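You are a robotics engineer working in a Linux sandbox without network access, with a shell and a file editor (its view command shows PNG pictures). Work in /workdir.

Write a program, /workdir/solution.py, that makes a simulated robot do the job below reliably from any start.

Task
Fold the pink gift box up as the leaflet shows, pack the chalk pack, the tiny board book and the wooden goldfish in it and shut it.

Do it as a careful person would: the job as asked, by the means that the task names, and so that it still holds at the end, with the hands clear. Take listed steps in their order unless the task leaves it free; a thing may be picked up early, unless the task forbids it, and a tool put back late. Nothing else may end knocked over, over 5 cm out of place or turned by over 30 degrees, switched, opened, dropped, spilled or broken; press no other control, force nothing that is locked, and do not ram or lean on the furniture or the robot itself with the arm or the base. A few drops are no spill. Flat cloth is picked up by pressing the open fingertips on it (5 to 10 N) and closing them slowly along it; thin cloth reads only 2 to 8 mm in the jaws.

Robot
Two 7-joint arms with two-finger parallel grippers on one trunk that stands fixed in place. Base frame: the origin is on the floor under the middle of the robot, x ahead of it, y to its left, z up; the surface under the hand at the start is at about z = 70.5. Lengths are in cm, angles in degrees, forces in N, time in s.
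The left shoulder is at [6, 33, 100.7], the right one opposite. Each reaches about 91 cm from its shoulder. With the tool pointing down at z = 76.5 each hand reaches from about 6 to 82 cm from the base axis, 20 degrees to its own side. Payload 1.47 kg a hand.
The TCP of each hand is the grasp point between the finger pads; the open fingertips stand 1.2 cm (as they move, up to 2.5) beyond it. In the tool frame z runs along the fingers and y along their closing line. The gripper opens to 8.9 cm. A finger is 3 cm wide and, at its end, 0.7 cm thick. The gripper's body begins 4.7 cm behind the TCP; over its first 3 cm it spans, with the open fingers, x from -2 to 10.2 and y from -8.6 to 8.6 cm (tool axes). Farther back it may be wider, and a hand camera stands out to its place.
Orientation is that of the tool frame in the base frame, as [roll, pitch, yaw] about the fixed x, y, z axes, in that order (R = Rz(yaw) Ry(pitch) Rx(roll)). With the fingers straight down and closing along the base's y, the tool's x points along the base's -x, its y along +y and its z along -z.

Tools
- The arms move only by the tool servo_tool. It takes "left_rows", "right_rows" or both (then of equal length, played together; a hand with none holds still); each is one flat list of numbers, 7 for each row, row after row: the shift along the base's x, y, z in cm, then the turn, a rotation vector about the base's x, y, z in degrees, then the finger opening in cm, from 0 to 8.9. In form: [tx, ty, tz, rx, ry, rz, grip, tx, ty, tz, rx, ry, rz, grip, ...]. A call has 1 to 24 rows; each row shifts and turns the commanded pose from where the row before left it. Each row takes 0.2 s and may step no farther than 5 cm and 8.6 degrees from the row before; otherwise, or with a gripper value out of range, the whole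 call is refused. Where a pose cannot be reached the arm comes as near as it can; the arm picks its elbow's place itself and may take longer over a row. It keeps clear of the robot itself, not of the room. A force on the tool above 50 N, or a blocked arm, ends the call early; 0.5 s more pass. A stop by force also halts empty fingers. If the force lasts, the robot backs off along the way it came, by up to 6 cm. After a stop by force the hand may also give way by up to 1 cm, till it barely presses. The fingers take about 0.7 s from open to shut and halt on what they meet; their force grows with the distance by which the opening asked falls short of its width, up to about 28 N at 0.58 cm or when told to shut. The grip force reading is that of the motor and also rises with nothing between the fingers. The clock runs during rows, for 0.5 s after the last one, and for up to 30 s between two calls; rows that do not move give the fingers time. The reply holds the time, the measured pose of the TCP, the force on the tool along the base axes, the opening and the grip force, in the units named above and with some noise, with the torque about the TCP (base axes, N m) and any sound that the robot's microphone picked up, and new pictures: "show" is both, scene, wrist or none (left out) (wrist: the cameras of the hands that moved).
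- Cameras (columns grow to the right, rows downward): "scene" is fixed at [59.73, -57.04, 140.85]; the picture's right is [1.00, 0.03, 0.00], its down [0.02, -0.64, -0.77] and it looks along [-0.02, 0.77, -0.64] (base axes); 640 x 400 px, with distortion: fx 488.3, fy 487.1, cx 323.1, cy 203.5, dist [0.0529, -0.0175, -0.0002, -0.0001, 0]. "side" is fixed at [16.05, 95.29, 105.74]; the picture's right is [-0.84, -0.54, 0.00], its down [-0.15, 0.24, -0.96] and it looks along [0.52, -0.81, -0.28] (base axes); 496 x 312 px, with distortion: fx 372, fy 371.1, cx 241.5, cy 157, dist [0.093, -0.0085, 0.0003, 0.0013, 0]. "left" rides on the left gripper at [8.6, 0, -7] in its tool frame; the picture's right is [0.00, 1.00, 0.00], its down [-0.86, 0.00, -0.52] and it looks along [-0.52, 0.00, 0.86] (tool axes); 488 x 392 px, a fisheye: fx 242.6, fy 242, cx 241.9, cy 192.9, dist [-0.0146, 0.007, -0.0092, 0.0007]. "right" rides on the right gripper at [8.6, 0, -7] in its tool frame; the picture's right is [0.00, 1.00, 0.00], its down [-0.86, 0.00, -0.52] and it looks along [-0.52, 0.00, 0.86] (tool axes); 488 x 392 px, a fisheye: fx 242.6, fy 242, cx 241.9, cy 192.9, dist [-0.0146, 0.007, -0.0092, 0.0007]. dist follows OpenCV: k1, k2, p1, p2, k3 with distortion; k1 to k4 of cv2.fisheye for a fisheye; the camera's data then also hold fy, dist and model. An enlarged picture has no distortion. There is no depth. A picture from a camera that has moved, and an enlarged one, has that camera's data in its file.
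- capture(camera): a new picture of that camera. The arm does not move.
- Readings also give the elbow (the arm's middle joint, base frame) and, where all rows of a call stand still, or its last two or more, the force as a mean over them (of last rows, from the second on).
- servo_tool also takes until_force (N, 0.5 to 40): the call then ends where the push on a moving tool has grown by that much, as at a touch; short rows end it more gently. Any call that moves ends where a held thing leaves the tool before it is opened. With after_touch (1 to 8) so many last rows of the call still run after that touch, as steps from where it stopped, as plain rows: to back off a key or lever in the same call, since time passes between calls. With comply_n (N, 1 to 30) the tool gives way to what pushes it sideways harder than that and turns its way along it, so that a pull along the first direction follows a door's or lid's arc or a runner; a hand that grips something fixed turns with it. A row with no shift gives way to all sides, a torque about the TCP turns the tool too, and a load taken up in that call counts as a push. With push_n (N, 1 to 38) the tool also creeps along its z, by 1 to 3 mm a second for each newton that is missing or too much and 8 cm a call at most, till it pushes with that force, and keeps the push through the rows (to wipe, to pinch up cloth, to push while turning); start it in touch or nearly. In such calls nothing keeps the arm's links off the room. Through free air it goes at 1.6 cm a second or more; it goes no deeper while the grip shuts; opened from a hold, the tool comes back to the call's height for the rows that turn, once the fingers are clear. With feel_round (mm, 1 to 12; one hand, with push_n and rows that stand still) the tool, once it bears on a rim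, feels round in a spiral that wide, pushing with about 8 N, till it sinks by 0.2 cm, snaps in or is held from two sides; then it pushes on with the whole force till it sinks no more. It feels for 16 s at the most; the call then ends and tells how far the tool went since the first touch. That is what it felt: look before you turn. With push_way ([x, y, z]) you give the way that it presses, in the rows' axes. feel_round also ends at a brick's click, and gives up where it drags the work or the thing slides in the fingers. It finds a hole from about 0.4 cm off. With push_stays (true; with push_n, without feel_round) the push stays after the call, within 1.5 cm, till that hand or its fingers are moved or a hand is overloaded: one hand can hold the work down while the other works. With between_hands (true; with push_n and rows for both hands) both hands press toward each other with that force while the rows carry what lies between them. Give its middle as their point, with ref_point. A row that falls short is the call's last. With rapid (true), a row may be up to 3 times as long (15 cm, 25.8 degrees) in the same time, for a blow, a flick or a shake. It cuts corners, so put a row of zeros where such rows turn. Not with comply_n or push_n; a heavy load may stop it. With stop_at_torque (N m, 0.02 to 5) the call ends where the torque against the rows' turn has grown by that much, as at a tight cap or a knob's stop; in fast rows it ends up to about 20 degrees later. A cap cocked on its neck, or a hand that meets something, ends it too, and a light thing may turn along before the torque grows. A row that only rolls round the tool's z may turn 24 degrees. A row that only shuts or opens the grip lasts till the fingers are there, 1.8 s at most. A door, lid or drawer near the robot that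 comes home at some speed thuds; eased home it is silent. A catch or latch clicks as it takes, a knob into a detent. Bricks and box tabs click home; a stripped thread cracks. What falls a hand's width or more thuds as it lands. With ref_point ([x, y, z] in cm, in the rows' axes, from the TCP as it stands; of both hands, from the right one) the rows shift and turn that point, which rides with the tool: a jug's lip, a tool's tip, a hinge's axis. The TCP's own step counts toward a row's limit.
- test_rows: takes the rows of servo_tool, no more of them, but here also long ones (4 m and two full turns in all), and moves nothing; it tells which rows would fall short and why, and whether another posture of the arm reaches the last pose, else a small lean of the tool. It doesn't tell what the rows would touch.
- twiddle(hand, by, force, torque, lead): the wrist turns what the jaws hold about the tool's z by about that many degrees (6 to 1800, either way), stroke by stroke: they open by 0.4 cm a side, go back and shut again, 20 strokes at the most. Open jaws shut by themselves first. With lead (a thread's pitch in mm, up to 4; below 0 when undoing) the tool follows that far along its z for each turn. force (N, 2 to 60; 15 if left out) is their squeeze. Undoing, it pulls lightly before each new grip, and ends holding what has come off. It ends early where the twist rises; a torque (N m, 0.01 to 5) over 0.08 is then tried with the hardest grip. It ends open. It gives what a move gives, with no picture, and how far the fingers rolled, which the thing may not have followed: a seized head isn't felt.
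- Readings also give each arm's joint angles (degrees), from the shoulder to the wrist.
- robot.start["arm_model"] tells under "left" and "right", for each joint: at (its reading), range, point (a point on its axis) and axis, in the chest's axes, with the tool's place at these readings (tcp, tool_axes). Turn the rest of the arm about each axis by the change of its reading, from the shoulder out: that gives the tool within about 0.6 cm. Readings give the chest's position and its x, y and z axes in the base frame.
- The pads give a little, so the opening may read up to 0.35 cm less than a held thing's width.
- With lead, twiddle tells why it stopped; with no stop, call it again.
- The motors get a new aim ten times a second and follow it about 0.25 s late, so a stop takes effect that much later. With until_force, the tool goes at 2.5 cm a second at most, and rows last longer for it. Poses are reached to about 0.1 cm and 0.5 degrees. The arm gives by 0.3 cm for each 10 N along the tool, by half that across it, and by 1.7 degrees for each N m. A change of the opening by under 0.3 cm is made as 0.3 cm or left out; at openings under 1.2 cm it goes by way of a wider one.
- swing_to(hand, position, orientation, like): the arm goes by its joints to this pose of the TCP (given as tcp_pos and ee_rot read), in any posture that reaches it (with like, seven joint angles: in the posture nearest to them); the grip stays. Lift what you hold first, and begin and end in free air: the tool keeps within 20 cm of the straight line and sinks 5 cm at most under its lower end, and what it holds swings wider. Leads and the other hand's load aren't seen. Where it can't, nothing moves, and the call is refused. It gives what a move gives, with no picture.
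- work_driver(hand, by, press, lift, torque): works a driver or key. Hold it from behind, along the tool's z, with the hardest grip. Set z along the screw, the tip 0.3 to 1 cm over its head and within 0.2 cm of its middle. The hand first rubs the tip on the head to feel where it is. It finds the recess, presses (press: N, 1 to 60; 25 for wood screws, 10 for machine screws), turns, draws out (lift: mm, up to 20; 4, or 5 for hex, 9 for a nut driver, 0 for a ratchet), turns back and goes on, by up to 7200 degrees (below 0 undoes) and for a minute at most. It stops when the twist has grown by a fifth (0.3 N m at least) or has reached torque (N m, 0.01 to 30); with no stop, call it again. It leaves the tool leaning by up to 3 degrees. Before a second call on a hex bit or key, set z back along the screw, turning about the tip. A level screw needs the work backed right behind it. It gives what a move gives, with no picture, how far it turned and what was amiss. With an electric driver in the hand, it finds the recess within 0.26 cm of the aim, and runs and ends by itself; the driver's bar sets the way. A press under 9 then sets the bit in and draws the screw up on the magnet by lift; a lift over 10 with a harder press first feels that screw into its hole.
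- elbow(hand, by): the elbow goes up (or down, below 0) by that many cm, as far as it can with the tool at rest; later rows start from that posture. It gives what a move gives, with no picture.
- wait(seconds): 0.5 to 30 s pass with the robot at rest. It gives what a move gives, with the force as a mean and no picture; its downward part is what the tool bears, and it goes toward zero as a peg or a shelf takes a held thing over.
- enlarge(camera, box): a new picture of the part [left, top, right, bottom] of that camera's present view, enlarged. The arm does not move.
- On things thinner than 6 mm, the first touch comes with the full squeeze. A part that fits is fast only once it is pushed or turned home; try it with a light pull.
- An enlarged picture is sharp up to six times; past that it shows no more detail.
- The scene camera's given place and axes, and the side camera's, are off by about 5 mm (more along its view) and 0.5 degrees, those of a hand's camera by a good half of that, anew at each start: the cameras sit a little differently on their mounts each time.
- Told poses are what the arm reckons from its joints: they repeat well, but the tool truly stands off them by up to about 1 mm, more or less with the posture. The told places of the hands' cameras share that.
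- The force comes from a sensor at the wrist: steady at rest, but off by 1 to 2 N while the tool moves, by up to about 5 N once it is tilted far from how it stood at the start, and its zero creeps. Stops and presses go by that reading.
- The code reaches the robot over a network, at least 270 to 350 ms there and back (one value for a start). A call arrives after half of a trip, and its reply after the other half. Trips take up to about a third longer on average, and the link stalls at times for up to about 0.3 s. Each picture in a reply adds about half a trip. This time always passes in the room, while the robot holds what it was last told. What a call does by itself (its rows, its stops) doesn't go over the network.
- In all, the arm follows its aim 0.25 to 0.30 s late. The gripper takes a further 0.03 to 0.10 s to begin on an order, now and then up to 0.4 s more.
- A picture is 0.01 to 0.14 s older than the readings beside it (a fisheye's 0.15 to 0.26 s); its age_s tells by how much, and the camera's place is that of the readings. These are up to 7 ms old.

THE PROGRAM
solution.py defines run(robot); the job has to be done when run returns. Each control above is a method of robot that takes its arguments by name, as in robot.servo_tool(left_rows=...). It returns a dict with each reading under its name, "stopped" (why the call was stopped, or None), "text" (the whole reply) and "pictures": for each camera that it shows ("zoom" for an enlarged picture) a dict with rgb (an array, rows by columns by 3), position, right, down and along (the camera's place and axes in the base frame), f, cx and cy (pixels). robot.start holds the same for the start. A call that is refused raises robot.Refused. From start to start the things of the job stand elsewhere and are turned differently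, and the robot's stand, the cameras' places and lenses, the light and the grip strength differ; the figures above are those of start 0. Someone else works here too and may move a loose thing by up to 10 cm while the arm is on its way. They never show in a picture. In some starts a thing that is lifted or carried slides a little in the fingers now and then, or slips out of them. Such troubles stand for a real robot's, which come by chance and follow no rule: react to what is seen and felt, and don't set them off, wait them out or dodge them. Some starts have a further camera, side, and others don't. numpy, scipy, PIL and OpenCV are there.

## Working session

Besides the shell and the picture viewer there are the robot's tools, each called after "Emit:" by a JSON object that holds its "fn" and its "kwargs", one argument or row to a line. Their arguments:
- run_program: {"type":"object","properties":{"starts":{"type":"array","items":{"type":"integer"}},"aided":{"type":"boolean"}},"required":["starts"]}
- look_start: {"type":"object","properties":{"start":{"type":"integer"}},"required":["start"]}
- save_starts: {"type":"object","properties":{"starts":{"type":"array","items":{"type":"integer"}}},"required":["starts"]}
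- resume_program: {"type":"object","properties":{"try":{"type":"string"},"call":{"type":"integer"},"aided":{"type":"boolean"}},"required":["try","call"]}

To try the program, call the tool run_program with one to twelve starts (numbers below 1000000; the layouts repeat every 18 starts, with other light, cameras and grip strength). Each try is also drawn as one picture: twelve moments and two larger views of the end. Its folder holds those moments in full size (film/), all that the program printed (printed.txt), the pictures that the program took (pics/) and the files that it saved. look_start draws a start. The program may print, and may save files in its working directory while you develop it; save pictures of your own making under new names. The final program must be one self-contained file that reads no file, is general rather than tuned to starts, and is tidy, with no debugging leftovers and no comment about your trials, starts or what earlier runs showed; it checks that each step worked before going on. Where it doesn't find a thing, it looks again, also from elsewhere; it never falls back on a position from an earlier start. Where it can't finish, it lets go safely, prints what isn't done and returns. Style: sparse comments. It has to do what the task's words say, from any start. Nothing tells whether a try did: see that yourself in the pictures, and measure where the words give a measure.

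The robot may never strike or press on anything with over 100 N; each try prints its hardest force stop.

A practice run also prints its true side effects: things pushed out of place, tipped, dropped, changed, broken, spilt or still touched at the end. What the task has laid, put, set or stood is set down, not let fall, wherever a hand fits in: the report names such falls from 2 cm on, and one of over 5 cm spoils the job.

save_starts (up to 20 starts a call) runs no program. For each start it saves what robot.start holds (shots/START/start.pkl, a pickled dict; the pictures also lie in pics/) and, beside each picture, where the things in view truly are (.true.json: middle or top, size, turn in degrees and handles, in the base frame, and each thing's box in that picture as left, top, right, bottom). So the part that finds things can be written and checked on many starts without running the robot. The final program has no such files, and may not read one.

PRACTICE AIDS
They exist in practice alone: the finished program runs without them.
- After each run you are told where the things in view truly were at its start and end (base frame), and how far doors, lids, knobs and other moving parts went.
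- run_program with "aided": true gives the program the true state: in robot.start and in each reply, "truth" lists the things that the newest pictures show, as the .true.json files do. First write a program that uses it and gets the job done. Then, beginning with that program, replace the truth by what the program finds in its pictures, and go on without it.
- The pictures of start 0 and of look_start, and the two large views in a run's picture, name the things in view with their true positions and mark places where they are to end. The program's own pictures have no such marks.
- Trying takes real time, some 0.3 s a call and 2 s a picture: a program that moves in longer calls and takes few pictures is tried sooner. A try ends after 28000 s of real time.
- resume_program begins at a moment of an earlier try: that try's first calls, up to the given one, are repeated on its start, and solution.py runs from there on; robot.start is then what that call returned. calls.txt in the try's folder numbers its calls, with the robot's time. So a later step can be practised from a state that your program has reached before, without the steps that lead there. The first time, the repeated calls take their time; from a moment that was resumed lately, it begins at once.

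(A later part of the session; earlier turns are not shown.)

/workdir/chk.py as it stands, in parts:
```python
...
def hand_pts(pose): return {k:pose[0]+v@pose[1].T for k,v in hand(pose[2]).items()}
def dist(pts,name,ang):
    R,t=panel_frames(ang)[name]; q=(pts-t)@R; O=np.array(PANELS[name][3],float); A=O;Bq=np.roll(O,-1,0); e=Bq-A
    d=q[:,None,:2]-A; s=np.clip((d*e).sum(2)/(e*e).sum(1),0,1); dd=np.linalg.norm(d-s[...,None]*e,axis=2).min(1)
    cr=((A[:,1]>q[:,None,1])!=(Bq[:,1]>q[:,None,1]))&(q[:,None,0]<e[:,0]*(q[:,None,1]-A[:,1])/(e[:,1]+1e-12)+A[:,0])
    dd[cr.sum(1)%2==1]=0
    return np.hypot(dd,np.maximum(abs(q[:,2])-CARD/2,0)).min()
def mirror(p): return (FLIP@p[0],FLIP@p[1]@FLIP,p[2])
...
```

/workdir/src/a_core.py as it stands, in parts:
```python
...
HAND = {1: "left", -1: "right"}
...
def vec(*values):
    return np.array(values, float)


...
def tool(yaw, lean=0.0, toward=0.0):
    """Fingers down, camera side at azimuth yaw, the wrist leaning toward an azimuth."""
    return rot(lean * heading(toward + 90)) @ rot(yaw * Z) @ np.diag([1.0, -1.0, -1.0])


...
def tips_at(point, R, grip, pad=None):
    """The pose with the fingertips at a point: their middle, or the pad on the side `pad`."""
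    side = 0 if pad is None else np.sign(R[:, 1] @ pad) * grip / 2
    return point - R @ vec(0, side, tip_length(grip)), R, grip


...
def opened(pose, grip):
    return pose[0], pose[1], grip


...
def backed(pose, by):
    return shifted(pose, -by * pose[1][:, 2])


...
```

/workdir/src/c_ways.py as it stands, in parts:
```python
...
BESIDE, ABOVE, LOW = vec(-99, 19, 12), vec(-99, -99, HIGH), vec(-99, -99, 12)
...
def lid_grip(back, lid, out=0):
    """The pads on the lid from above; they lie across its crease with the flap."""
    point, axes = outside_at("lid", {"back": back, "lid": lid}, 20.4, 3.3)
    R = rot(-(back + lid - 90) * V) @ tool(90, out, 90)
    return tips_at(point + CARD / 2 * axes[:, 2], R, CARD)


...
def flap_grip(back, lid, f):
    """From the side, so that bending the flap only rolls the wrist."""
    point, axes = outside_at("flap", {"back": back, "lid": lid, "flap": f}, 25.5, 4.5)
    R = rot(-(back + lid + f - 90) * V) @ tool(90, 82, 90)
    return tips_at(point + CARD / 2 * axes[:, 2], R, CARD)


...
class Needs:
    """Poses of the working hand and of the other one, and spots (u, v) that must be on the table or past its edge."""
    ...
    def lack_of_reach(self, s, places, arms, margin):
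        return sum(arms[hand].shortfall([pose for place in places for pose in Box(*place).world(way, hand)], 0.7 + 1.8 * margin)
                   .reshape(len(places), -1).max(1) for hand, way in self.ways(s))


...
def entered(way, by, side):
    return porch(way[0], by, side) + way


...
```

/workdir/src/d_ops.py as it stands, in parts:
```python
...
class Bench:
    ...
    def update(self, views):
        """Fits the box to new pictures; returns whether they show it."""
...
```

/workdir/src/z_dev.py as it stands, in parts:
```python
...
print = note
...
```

```bash
cd /workdir; cp -r src src_v4; cat chk.py; cat aa.py | head -20; cat looks.py vres.py; grep -n "lock_side" runs/059_start0/trace.txt | cut -c1-230 | head -50
```

```text
import sys,glob
exec(open('src/a_core.py').read()); exec(open('src/c_ways.py').read())
def blk(x0,x1,y0,y1,z0,z1,d=.35):
    g=np.array(np.meshgrid(span(x0,x1,d),span(y0,y1,d),span(z0,z1,d))).reshape(3,-1).T
    m=(g==[x0,y0,z0]).any(1)|(g==[x1,y1,z1]).any(1); return g[m]
def quad(a,b,c,d,n=10):
    s,t=np.meshgrid(np.linspace(0,1,n),np.linspace(0,1,n)); s=s.reshape(-1,1);t=t.reshape(-1,1)
    return (1-s)*(1-t)*np.array(a)+s*(1-t)*np.array(b)+s*t*np.array(c)+(1-s)*t*np.array(d)
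def hand(g):
    t=tip_length(g); h=g/2; P={}
    pl=blk(-1.6,1.6,h,h+.65,t-4.1,t,.3); pl=pl[~((abs(pl[:,0])>1.45)&(pl[:,2]>t-.15))]
    f=np.r_[pl,blk(-.8,.8,h+.65,h+1.33,t-4.1,t-.9)]
    P['f+']=f; P['f-']=f*[1,-1,1]
    yk=h+5.1-1.0*(g/8.9)**1.5; zk=-4.4-2.6*(g/8.9)**1.7
    L=np.r_[tuple(np.r_[quad((x,h+.1,t-4.1),(x,h+1.5,t-4.2),(x*.6,yk,zk),(x,.8,-4.7)),quad((x*.6,yk,zk),(x*.6,yk,zk-1),(x*.6,4.8,-9.5),(x*.6,4.8,-4.7),7)] for x in(-1.4,1.4))]
    P['link']=np.r_[L,L*[1,-1,1]]
    B=blk(-1,1,-1,1,0,1,.08); P['body']=np.c_[B[:,0]*(2.2+1.5*np.minimum(1,B[:,2]*1.3)),B[:,1]*(5-B[:,2]),-4.7-10.3*B[:,2]]
    P['blackbox']=blk(-5.7,-3.3,-1.7,1.7,-12,-8,.5)
    P['cam']=np.r_[tuple(quad((9,y,-6.3),(10.4,y,-8.7),(8.4,y,-10),(7,y,-7.7),6) for y in np.linspace(-2,2,7))+(quad((3.3,-.7,-12.3),(3.3,.7,-12.3),(7.7,.7,-9),(7.7,-.7,-9),8),)]
    a,z=np.meshgrid(np.arange(0,360,12),np.arange(-29,-15,1.)); P['wrist']=np.c_[4.5*cosd(a.ravel()),4.5*sind(a.ravel()),z.ravel()]
    return P
def hand_pts(pose): return {k:pose[0]+v@pose[1].T for k,v in hand(pose[2]).items()}
def dist(pts,name,ang):
    R,t=panel_frames(ang)[name]; q=(pts-t)@R; O=np.array(PANELS[name][3],float); A=O;Bq=np.roll(O,-1,0); e=Bq-A
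    d=q[:,None,:2]-A; s=np.clip((d*e).sum(2)/(e*e).sum(1),0,1); dd=np.linalg.norm(d-s[...,None]*e,axis=2).min(1)
    cr=((A[:,1]>q[:,None,1])!=(Bq[:,1]>q[:,None,1]))&(q[:,None,0]<e[:,0]*(q[:,None,1]-A[:,1])/(e[:,1]+1e-12)+A[:,0])
    dd[cr.sum(1)%2==1]=0
    return np.hypot(dd,np.maximum(abs(q[:,2])-CARD/2,0)).min()
def mirror(p): return (FLIP@p[0],FLIP@p[1]@FLIP,p[2])
from scipy.spatial import cKDTree
def check(tag,steps,other=None,work=(),lim=1.0,edge=-6.5,owork=('floor',)):
    out={}
    def put(k,d,i):
        if k not in out or d<out[k][0]: out[k]=(d,i)
    O=hand_pts(other) if other is not None else {}
    T=cKDTree(np.concatenate(list(O.values()))) if O else None
    for i,pose,ang in steps:
        H=hand_pts(pose)
        for k,p in H.items():
            for n in PANELS:
                if not(k[0]=='f' and n in work): put(k+'/'+n,dist(p,n,ang),i)
            on=p[:,0]>edge
            if on.any(): put(k+'/table',p[on,2].min(),i)
            if T: put('HANDS',T.query(p)[0].min()-2,i)
        for k,p in O.items():
            for n in PANELS:
                if not(k[0]=='f' and n in owork): put('other '+k+'/'+n,dist(p,n,ang),i)
    print(tag,'| hands %.1f@%s'%(out['HANDS'][0]+2,out['HANDS'][1]) if O else '','|','; '.join('%s %.1f@%s'%(k,d,i) for k,(d,i) in sorted(out.items(),key=lambda kv:kv[1][0]) if d<lim and k!='HANDS'))
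import pickle,glob
exec(''.join(open('/workdir/src/'+f).read() for f in ('a_core.py','b_sight.py','b_tfit.py','c_ways.py','d_ops.py')))
np.set_printoptions(precision=1,suppress=True,linewidth=200)
st=pickle.load(open('shots/0/start.pkl','rb')); arms={s:Arm(st,h) for s,h in HAND.items()}
def chain(s,pose):
    q,m=arms[s].solve([pose]); x,R,P,A=arms[s].forward(q); return np.r_[P[0,[0,3,5]],x,x+R[0]@vec(8.6,0,-7)],q[0]
def gaps(a,b):
    A,qa=chain(1,a); B,qb=chain(-1,b); segs=[(0,1),(1,2),(2,3),(4,4)]; f=np.linspace(0,1,15)[:,None]
    D=np.array([[np.linalg.norm((A[i]+(A[j]-A[i])*f)[:,None]-(B[k]+(B[l]-B[k])*f),axis=2).min() for k,l in segs] for i,j in segs])
    return D
if __name__=='__main__':
    print(arms[1].points, arms[1].tcp, arms[1].limits.T)
    b=Box(44.1,30,7.6); print('16', gaps(b.world([HOLD_MIDDLE],1)[0],b.world([shifted(front_way(0),-2*U)],-1)[0]))
    for a in (0,45,90,148):
        b=Box(44.3,25.5,1); print('058',a, gaps(b.world([HOLD_MIDDLE],1)[0],b.world([front_way(a)],-1)[0]).min(1))
    b=Box(59.5,21.7,-38.4)
    for ar in USUAL: print(ar,[gaps(b.world([DRAG],1)[0],b.world([look_pose(ar,33,aw)],-1)[0]).ravel().round().astype(int) for aw in (21,31)])
import pickle,cv2,numpy as np,glob,json,os,sys
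def rundir(run,start=''): return glob.glob('/workdir/runs/%s_start%s'%(run,start if start!='' else '*'))[0]
def load(run,start=''):
    d=rundir(run,start)
    pics=sorted((f for f in glob.glob(d+'/pics/*.png') if ('left' in f or 'right' in f)),key=lambda f:int(os.path.basename(f).split('_')[0])); meta=[json.load(open(f[:-4]+'.json')) for f in pics]
    pos=np.array([m['position'] for m in meta]); out={}; k=0
    for f in sorted(glob.glob(d+'/look*.pkl')):
        L=pickle.load(open(f,'rb')); L['i']=int(f[-7:-4])
        for p,hand,other in L['views']:
            c=[j for j in np.flatnonzero(np.linalg.norm(pos-p['position'],axis=1)<.02) if ('left' in pics[j])==(hand>0)]
            j=min(c,key=lambda j:(j<k-6,abs(j-k-1))); k=j
            p['rgb']=cv2.imread(pics[j])[:,:,::-1].copy(); p['file']=pics[j]
        out[L['i']]=L
    return out
if __name__=='__main__':
    Ls=load(sys.argv[1],sys.argv[2]); ims=[]
    for i in map(int,sys.argv[3:]):
        L=Ls[i]; ims+=[cv2.putText(p['rgb'][:,:,::-1].copy(),str(i)+'LR'[h<0],(3,18),0,.6,(0,255,255),2) for p,h,_ in L['views']]
    n=min(3,len(ims)); ims+=[ims[0]*0]*(-len(ims)%n)
    cv2.imwrite('/workdir/v/m.jpg',np.vstack([np.hstack(ims[i:i+n]) for i in range(0,len(ims),n)]))
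from vlib import *
Ls=load(sys.argv[1],sys.argv[2]); ims=[]
for i in map(int,sys.argv[3:]):
    for v in views(Ls[i]):
        s=Silhouette(v); b=true_box(Ls[i]); s.frame(b,1); ims.append(res(s,b,'%d %.3f'%(i,s.mismatch(b))))
sheet(ims,min(5,len(ims)))
161:     150 t470 lock_side:1325 L24 [-1.9  17.38  5.89] F[0 0 0] w2.80 R0 [-5.39 -4.01  3.15] F[-2 -1  9] w0.28   | li=20 lt=31 | d [-0.   0.1  0.1]
162:     152 t476 lock_side:1325 L24 [-1.53  7.55  6.12] F[1 1 1] w4.60 R0 [-5.38 -4.    3.16] F[-2 -1  9] w0.28   | lbe=90 lfe=90 li=31 lo=90 lt=53 | d [-0.   0.1  0.2]
163:     154 t483 lock_side:1325 L24 [-1.47  8.54  2.39] F[ 0  0 -3] w0.92 R0 [-5.36 -4.01  3.17] F[-2 -2 10] w0.28   | lbe=90 lfe=90 li=113 lo=90 lt=67 | d [-0.   0.1  0.3]
164:     156 t489 lock_side:1325 L24 [-1.35  8.49  7.9 ] F[0 0 0] w0.64 R0 [-5.33 -3.97  3.16] F[-2 -2 10] w0.28   | li=68 lo=53 lt=39 | d [-0.   0.1  0.2]
165:     158 t491 lock_side:1325 L2 [-1.02  8.49  7.9 ] F[0 0 0] w0.00 R0 [-5.33 -3.97  3.16] F[-1 -1  9] w0.28   | li=66 lo=51 lt=38 | d [-0.   0.1  0.2]
166:     160 t494 lock_side:1325 L5 [-1.04  8.44  6.6 ] F[0 0 1] w0.00 R0 [-5.33 -3.97  3.16] F[-1 -1  9] w0.28 {'until_force': 8}  | li=77 lt=42 | d [-0.   0.1  0.2]
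167:     162 t497 lock_side:1327 L12 [-1.02  8.11  6.34] F[-6 -3 17] w0.00 R0 [-5.34 -3.97  3.16] F[0 0 8] w0.28 {'push_n': 19}  | lbe=94 li=83 lo=51 lt=37 | d [-0.   0.1  0.2]
174:     168 t516 lock_side:1325 L24 [-1.7  14.73  5.07] F[0 0 0] w4.52 R0 [-5.38 -3.92  3.14] F[-1 -1  9] w0.28   |  | d [-0.   0.1  0. ]
175:     170 t522 lock_side:1325 L24 [-1.33  6.67  4.94] F[-4 -1 33] w5.04 R0 [-5.41 -3.92  3.14] F[0 1 8] w0.32   | lbe=131 lfe=116 li=100 lo=91 lt=17 lw=-3 | d [-0.   0.2  0.1]
176:     172 t529 lock_side:1325 L24 [-2.37  8.71  6.11] F[0 1 0] w2.80 R0 [-5.51 -3.77  3.09] F[-2  1 11] w0.28  STOP | lbe=88 li=91 lo=82 lt=30 | d [-0.2  0.3  0.2]
177:     174 t530 lock_side:1325 L15 [-2.36  8.68  6.1 ] F[0 0 0] w2.84 R0 [-5.5  -3.78  3.09] F[-2  0 10] w0.28  STOP | lbe=88 li=89 lo=81 lt=33 | d [-0.2  0.2  0. ]
178:     176 t536 lock_side:1325 L15 [-1.01  8.46  7.91] F[0 0 0] w0.00 R0 [-5.47 -3.81  3.08] F[-2  0  9] w0.28   | li=74 lo=54 lt=30 | d [-0.1  0.2  0.1]
179:     178 t538 lock_side:1325 L5 [-0.93  8.49  6.65] F[0 0 0] w0.00 R0 [-5.46 -3.82  3.11] F[-2  0  9] w0.28 {'until_force': 8}  | li=85 lo=50 lt=34 | d [-0.1  0.2  0.1]
180:     180 t542 lock_side:1327 L12 [-0.95  8.18  6.28] F[-7 -4 20] w0.00 R0 [-5.48 -3.82  3.11] F[-1  1  8] w0.28 {'push_n': 22}  | lbe=91 li=92 lo=53 lt=27 | d [-0.1  0.2  0.1]
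187:     186 t561 lock_side:1325 L24 [-1.93 15.18  5.7 ] F[0 0 0] w4.44 R0 [-5.4  -4.12  3.09] F[-1 -1 10] w0.28   | lt=28 | d [-0.  -0.1  0.2]
188:     188 t567 lock_side:1325 L24 [-1.51  6.61  4.88] F[-5 -2 27] w4.64 R0 [-5.42 -4.13  3.08] F[0 1 8] w0.32   | lbe=126 lfe=117 li=97 lo=91 lt=21 | d [-0.  -0.1  0.2]
189:   stopped 190 lock_side:1325 stopped in row 7 (left hand): the force on the tool passed its limit at 54 N (the readings are from after the 
190:     190 t570 lock_side:1325 L24 [-1.56  6.79  4.92] F[-2  7 13] w4.08 R0 [-5.38 -4.15  3.08] F[-3 -3  4] w0.28  STOP | lbe=116 lfe=114 li=114 lo=91 lt=8 | d [ 0.1 -0.1  0.5]
202:     200 t601 lock_side/steady/clamp/pinch:1043 R11 [-5.31 -7.87  9.47] F[0 0 1] w4.92   | back=81 rfe=88 | d [ 0.   0.  -0.3]
203:     202 t605 lock_side/steady/clamp/pinch:1043 R5 [-5.38 -4.25  3.35] F[0 0 0] w4.92 {'until_force': 8}  | back=81 rfe=88 | d [ 0.   0.  -0.3]
204:     204 t610 lock_side/steady/clamp/pinch:1048 R12 [-5.38 -4.19  3.21] F[0 0 0] w0.28   | back=80 front=90 rfe=88 | d [ 0.  -0.1 -0.1]
205:     206 t612 lock_side/steady/clamp/now_holding/look/views:945 L2 [-5.06  8.94 27.86] F[0 0 0] w8.88 R0 [-5.38 -4.19  3.2 ] F[0 0 1] w0.28   | back=80 front=90 rfe=88 | d [ 0.  -0.1 -0. ]
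207:     209 t616 lock_side/steady/press:1061 R7 [-5.24 -4.07  3.18] F[-2 -1  8] w0.32 {'push_n': 9}  |  | d [0.1 0.1 0.4]
208:     211 t622 lock_side:1325 L24 [-1.93 15.03  5.97] F[0 0 0] w4.52 R0 [-5.14 -4.01  3.16] F[-3 -2 10] w0.32   | lbe=84 | d [0.2 0.2 0.2]
209:     213 t628 lock_side:1325 L24 [-1.49  6.73  5.02] F[-5  1 30] w4.60 R0 [-5.2  -4.02  3.15] F[-3 -2  8] w0.32   | lbe=131 lfe=126 li=91 lo=91 lt=24 | d [0.2 0.2 0.2]
210:   stopped 215 lock_side:1325 stopped in row 5 (left hand): the force on the tool passed its limit at 54 N (the readings are from after the 
211:     215 t630 lock_side:1325 L24 [-1.53  6.73  5.12] F[-1  4  9] w4.24 R0 [-5.15 -4.12  3.15] F[-3 -4  3] w0.28  STOP | lbe=123 lfe=120 li=107 lo=91 lt=10 | d [0.2 0.1 0.5]
```

```bash
cd /workdir; cat > c6.py <<'E'
exec(open('chk.py').read())
ang={'front':90,'back':89,'lid':0}
for n in HAND.values(): ang.update({n+' outer':90,n+' top':90,n+' inner':90,n+' front ear':90,n+' back ear':90,n+' wing':90})
def clear(pose,names,ang): 
    H=hand_pts(pose); return min((round(dist(p,n,ang),2),k,n) for k,p in H.items() for n in names)
for v,lean in ((4.2,30),(3,30),(2,20),(1.5,10),(1,0),(4.2,42)):
    C=tips_at(vec(-5.4,v,3.2),tool(90,lean,90),0.)
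    for lid,flap in((0,0),(5,47),(5,93)):
        a=ang|{'lid':lid,'flap':flap}
        print(v,lean,lid,flap,[min(clear(backed(opened(C,g),b),['left wing','lid','flap','left inner','left top'],a) for b in (0,2,4,6,8)) for g in (0.3,2.0,3.5,4)])
E
python3 c6.py
```

```text
4.2 30 0 0 [(np.float64(0.34), 'f+', 'left inner'), (np.float64(0.28), 'link', 'left wing'), (np.float64(0.0), 'link', 'left wing'), (np.float64(0.0), 'link', 'left wing')]
4.2 30 5 47 [(np.float64(0.34), 'f+', 'left inner'), (np.float64(0.0), 'link', 'left wing'), (np.float64(0.0), 'link', 'left wing'), (np.float64(0.0), 'link', 'left wing')]
4.2 30 5 93 [(np.float64(0.34), 'f+', 'left inner'), (np.float64(0.0), 'link', 'left wing'), (np.float64(0.0), 'link', 'left wing'), (np.float64(0.0), 'link', 'left wing')]
3 30 0 0 [(np.float64(1.05), 'link', 'left wing'), (np.float64(0.3), 'link', 'left wing'), (np.float64(0.0), 'link', 'left wing'), (np.float64(0.0), 'link', 'left wing')]
3 30 5 47 [(np.float64(0.39), 'link', 'left wing'), (np.float64(0.0), 'link', 'left wing'), (np.float64(0.0), 'link', 'left wing'), (np.float64(0.0), 'link', 'left wing')]
3 30 5 93 [(np.float64(0.39), 'link', 'left wing'), (np.float64(0.0), 'link', 'left wing'), (np.float64(0.0), 'link', 'left wing'), (np.float64(0.0), 'link', 'left wing')]
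2 20 0 0 [(np.float64(1.29), 'body', 'left wing'), (np.float64(0.84), 'link', 'left wing'), (np.float64(0.7), 'link', 'left wing'), (np.float64(0.68), 'link', 'left wing')]
2 20 5 47 [(np.float64(0.67), 'body', 'left wing'), (np.float64(0.67), 'body', 'left wing'), (np.float64(0.13), 'link', 'flap'), (np.float64(0.0), 'link', 'flap')]
2 20 5 93 [(np.float64(0.0), 'link', 'flap'), (np.float64(0.0), 'link', 'flap'), (np.float64(0.0), 'link', 'flap'), (np.float64(0.0), 'link', 'flap')]
1.5 10 0 0 [(np.float64(2.08), 'body', 'left wing'), (np.float64(2.08), 'body', 'left wing'), (np.float64(2.08), 'body', 'left wing'), (np.float64(2.08), 'body', 'left wing')]
1.5 10 5 47 [(np.float64(0.88), 'link', 'flap'), (np.float64(0.26), 'link', 'flap'), (np.float64(0.0), 'link', 'flap'), (np.float64(0.0), 'link', 'flap')]
1.5 10 5 93 [(np.float64(0.0), 'link', 'flap'), (np.float64(0.0), 'link', 'flap'), (np.float64(0.0), 'link', 'flap'), (np.float64(0.0), 'link', 'flap')]
1 0 0 0 [(np.float64(4.09), 'body', 'left wing'), (np.float64(4.09), 'body', 'left wing'), (np.float64(4.09), 'body', 'left wing'), (np.float64(4.05), 'link', 'lid')]
1 0 5 47 [(np.float64(0.88), 'link', 'flap'), (np.float64(0.18), 'link', 'flap'), (np.float64(0.0), 'link', 'flap'), (np.float64(0.0), 'link', 'flap')]
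1 0 5 93 [(np.float64(0.0), 'link', 'flap'), (np.float64(0.0), 'link', 'flap'), (np.float64(0.0), 'link', 'flap'), (np.float64(0.0), 'link', 'flap')]
4.2 42 0 0 [(np.float64(0.0), 'f+', 'left inner'), (np.float64(0.0), 'f+', 'left inner'), (np.float64(0.0), 'f+', 'left inner'), (np.float64(0.0), 'f+', 'left inner')]
4.2 42 5 47 [(np.float64(0.0), 'f+', 'left inner'), (np.float64(0.0), 'f+', 'left inner'), (np.float64(0.0), 'f+', 'left inner'), (np.float64(0.0), 'f+', 'left inner')]
4.2 42 5 93 [(np.float64(0.0), 'f+', 'left inner'), (np.float64(0.0), 'f+', 'left inner'), (np.float64(0.0), 'f+', 'left inner'), (np.float64(0.0), 'f+', 'left inner')]
```

```bash
cd /workdir; cat > c6.py <<'E'
exec(open('chk.py').read())
from aa import arms
ang={'front':90,'back':89,'lid':0}
for n in HAND.values(): ang.update({n+' outer':90,n+' top':90,n+' inner':90,n+' front ear':90,n+' back ear':90,n+' wing':90})
def clear(pose,names,ang): 
    H=hand_pts(pose); return min((float(round(dist(p,n,ang),1)),k,n) for k,p in H.items() for n in names)
for u,z,lean in ((-1.5,4.3,40),(-1.2,4.4,45),(-2,4,35),(-1.8,4.3,38)):
    C=tips_at(vec(u,8.5,z),tool(0,lean,180),0.9)
    print(u,z,lean,'front',[min(clear(backed(opened(C,g),b),['front'],ang) for b in (0,2,4,6,8)) for g in (0.9,3.5)])
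    for lid,flap,wing in((0,0,0),(0,0,80),(8,47,88),(5,93,88)):
        a=ang|{'lid':lid,'flap':flap,'left wing':wing}
        print('   ',lid,flap,[min(clear(backed(opened(C,g),b),['left wing','lid','flap'],a) for b in (0,2,4,6,8)) for g in (0.9,3.5)])
C=tips_at(vec(-1.5,8.5,4.3),tool(0,40,180),0.9)
print('hands',[cKDTree(np.concatenate(list(hand_pts(C).values()))).query(np.concatenate(list(hand_pts(mirror(flap_grip(90,0,f))).values())))[0].min() for f in (0,50,100)])
def table(name,work,other,s,x):
    N=Needs(work,other); print(name,'s',s,'x',x)
    for y in (10,16,22,28):
        P=np.array([(x,y,p) for p in range(-60,61,10)]); a=N.lack_of_reach(s,P,arms,1); b=N.lack_of_reach(s,P,arms,0)
        print('  y',y,' '.join('  OK' if i==0 else '  ok' if j==0 else '%4.0f'%j for i,j in zip(a,b)))
print('phi   ',' '.join('%4d'%p for p in range(-60,61,10)))
for x in (44,50,58):
    for s in (1,-1): table('sideclamp',entered([C],8,ABOVE),[],s,x)
for x in (50,58):
    for s in (1,-1): table('lidhold',entered([lid_grip(90,0,35)],9,ABOVE),[],s,x)
E
python3 c6.py
```

```text
-1.5 4.3 40 front [(0.3, 'f+', 'front'), (0.3, 'f+', 'front')]
    0 0 [(5.8, 'cam', 'flap'), (5.8, 'cam', 'flap')]
    0 0 [(2.9, 'cam', 'left wing'), (2.9, 'cam', 'left wing')]
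    8 47 [(0.9, 'cam', 'flap'), (0.9, 'cam', 'flap')]
    5 93 [(1.1, 'cam', 'flap'), (1.1, 'cam', 'flap')]
-1.2 4.4 45 front [(0.2, 'f+', 'front'), (0.2, 'f+', 'front')]
    0 0 [(5.6, 'f+', 'lid'), (5.7, 'f+', 'lid')]
    0 0 [(3.4, 'cam', 'left wing'), (3.4, 'cam', 'left wing')]
    8 47 [(1.7, 'cam', 'flap'), (1.7, 'cam', 'flap')]
    5 93 [(1.6, 'cam', 'flap'), (1.6, 'cam', 'flap')]
-2 4 35 front [(0.0, 'f+', 'front'), (0.1, 'f+', 'front')]
    0 0 [(5.2, 'cam', 'flap'), (5.2, 'cam', 'flap')]
    0 0 [(2.3, 'cam', 'left wing'), (2.3, 'cam', 'left wing')]
    8 47 [(0.4, 'cam', 'flap'), (0.4, 'cam', 'flap')]
    5 93 [(0.5, 'cam', 'flap'), (0.5, 'cam', 'flap')]
-1.8 4.3 38 front [(0.2, 'f+', 'front'), (0.2, 'f+', 'front')]
    0 0 [(5.7, 'cam', 'flap'), (5.7, 'cam', 'flap')]
    0 0 [(2.8, 'cam', 'left wing'), (2.8, 'cam', 'left wing')]
    8 47 [(0.7, 'cam', 'flap'), (0.7, 'cam', 'flap')]
    5 93 [(1.0, 'cam', 'flap'), (1.0, 'cam', 'flap')]
hands [np.float64(12.216049385514497), np.float64(10.92225521932404), np.float64(9.779743768210388)]
phi     -60  -50  -40  -30  -20  -10    0   10   20   30   40   50   60
sideclamp s 1 x 44
  y 10   OK   OK   OK   OK    0   OK   OK   OK   OK   OK   OK   OK   OK
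  y 16   OK   OK   OK   OK   OK   OK   OK   OK   OK   OK   OK   OK   OK
  y 22   OK   OK   OK   OK   OK   OK   ok   ok   OK   OK   OK   OK   OK
  y 28   OK   OK   OK   OK   OK   OK   ok   ok   OK    2   OK   OK   OK
sideclamp s -1 x 44
  y 10   OK   OK   OK   OK   OK   OK   OK   OK   OK   OK   OK   OK   OK
  y 16    0   OK   OK   OK   OK   OK   OK   OK   OK   OK   OK   OK   OK
  y 22    6    2   OK   OK   OK   OK   OK   OK   OK   OK   OK   OK   OK
  y 28   10    7    3   OK   OK   OK   OK   OK   OK   OK   OK   OK   OK
sideclamp s 1 x 50
  y 10   OK   OK   OK   OK   OK   OK   OK   OK   OK   OK   OK   OK   OK
  y 16   OK   OK   OK   OK   OK   OK   OK   OK   OK   OK   OK   OK   OK
  y 22   OK   OK   OK   OK   OK   OK   OK   OK   OK   OK   OK   OK   OK
  y 28   OK   OK   OK   OK   OK   OK   OK   OK   OK   OK   OK   OK   OK
sideclamp s -1 x 50
  y 10   OK   OK   OK   OK   OK   OK   OK   OK   OK   OK   OK   OK   OK
  y 16    3   OK   OK   OK   OK   OK   OK   OK   OK   OK   OK   OK   OK
  y 22    7    3   OK   OK   OK   OK   OK   OK   OK   OK   OK   OK   OK
  y 28   11    8    4   ok   OK   OK   OK   OK   OK   OK   OK   OK   OK
sideclamp s 1 x 58
  y 10   OK   OK   OK   OK   OK   OK   OK   OK   OK   OK   OK   OK   OK
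  y 16   OK   OK   OK   OK   OK   OK   OK   OK   OK   OK   OK   OK   OK
  y 22   OK   OK   OK   OK   OK   OK   OK   OK   OK   OK   OK   OK   OK
  y 28   OK   OK   OK   OK   OK   OK   OK   OK   OK   OK   OK   OK   OK
sideclamp s -1 x 58
  y 10   ok   OK   OK   OK   OK   OK   OK   OK   OK   OK   OK   OK   OK
  y 16    5   ok   OK   OK   OK   OK   OK   OK   OK   OK   OK   OK   OK
  y 22    9    6    1   OK   OK   OK   OK   OK   OK   OK   OK   OK   OK
  y 28   13    9    6    2   OK   OK   OK   OK   OK   OK   OK   OK   OK
lidhold s 1 x 50
  y 10    2   ok   OK   OK   OK   OK   OK   OK   OK   OK   OK   ok    1
  y 16    2   ok   OK   OK   OK   OK   OK   OK   OK   OK   OK   OK   ok
  y 22    0   ok   OK   OK   OK   OK   OK   OK   OK   OK   OK   OK   OK
  y 28    0   ok   OK   OK   OK   OK   OK   OK   OK   OK   OK   OK   OK
lidhold s -1 x 50
  y 10    1    3    1   OK   OK   OK   OK   OK   OK   OK    1    5    7
  y 16    0    2    2   ok   OK   OK   OK   OK   OK   ok    4    7    9
  y 22   ok    1    2    0   OK   OK   OK   OK   OK    2    6    9   11
  y 28   ok    1    3    1   ok   OK   OK   OK    1    5    8   11   14
lidhold s 1 x 58
  y 10    8    6    4    1   OK   OK   OK   OK   OK   OK   OK   OK    0
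  y 16    7    6    4    0   OK   OK   OK   OK   OK   OK   OK   OK   ok
  y 22    8    6    4    1   OK   OK   OK   OK   OK   OK   OK   OK   OK
  y 28    7    6    5    3   ok   OK   OK   OK   OK   OK   OK   OK   OK
lidhold s -1 x 58
  y 10    2    2   ok   OK   OK   OK   OK   OK   ok    4    7   10   12
  y 16    1    3    1   OK   OK   OK   OK   OK    2    6    9   12   14
  y 22    0    2    1   ok   OK   OK   OK   ok    5    8   11   13   16
  y 28   ok    2    2   ok   OK   OK   ok    4    7   10   13   16   18
```

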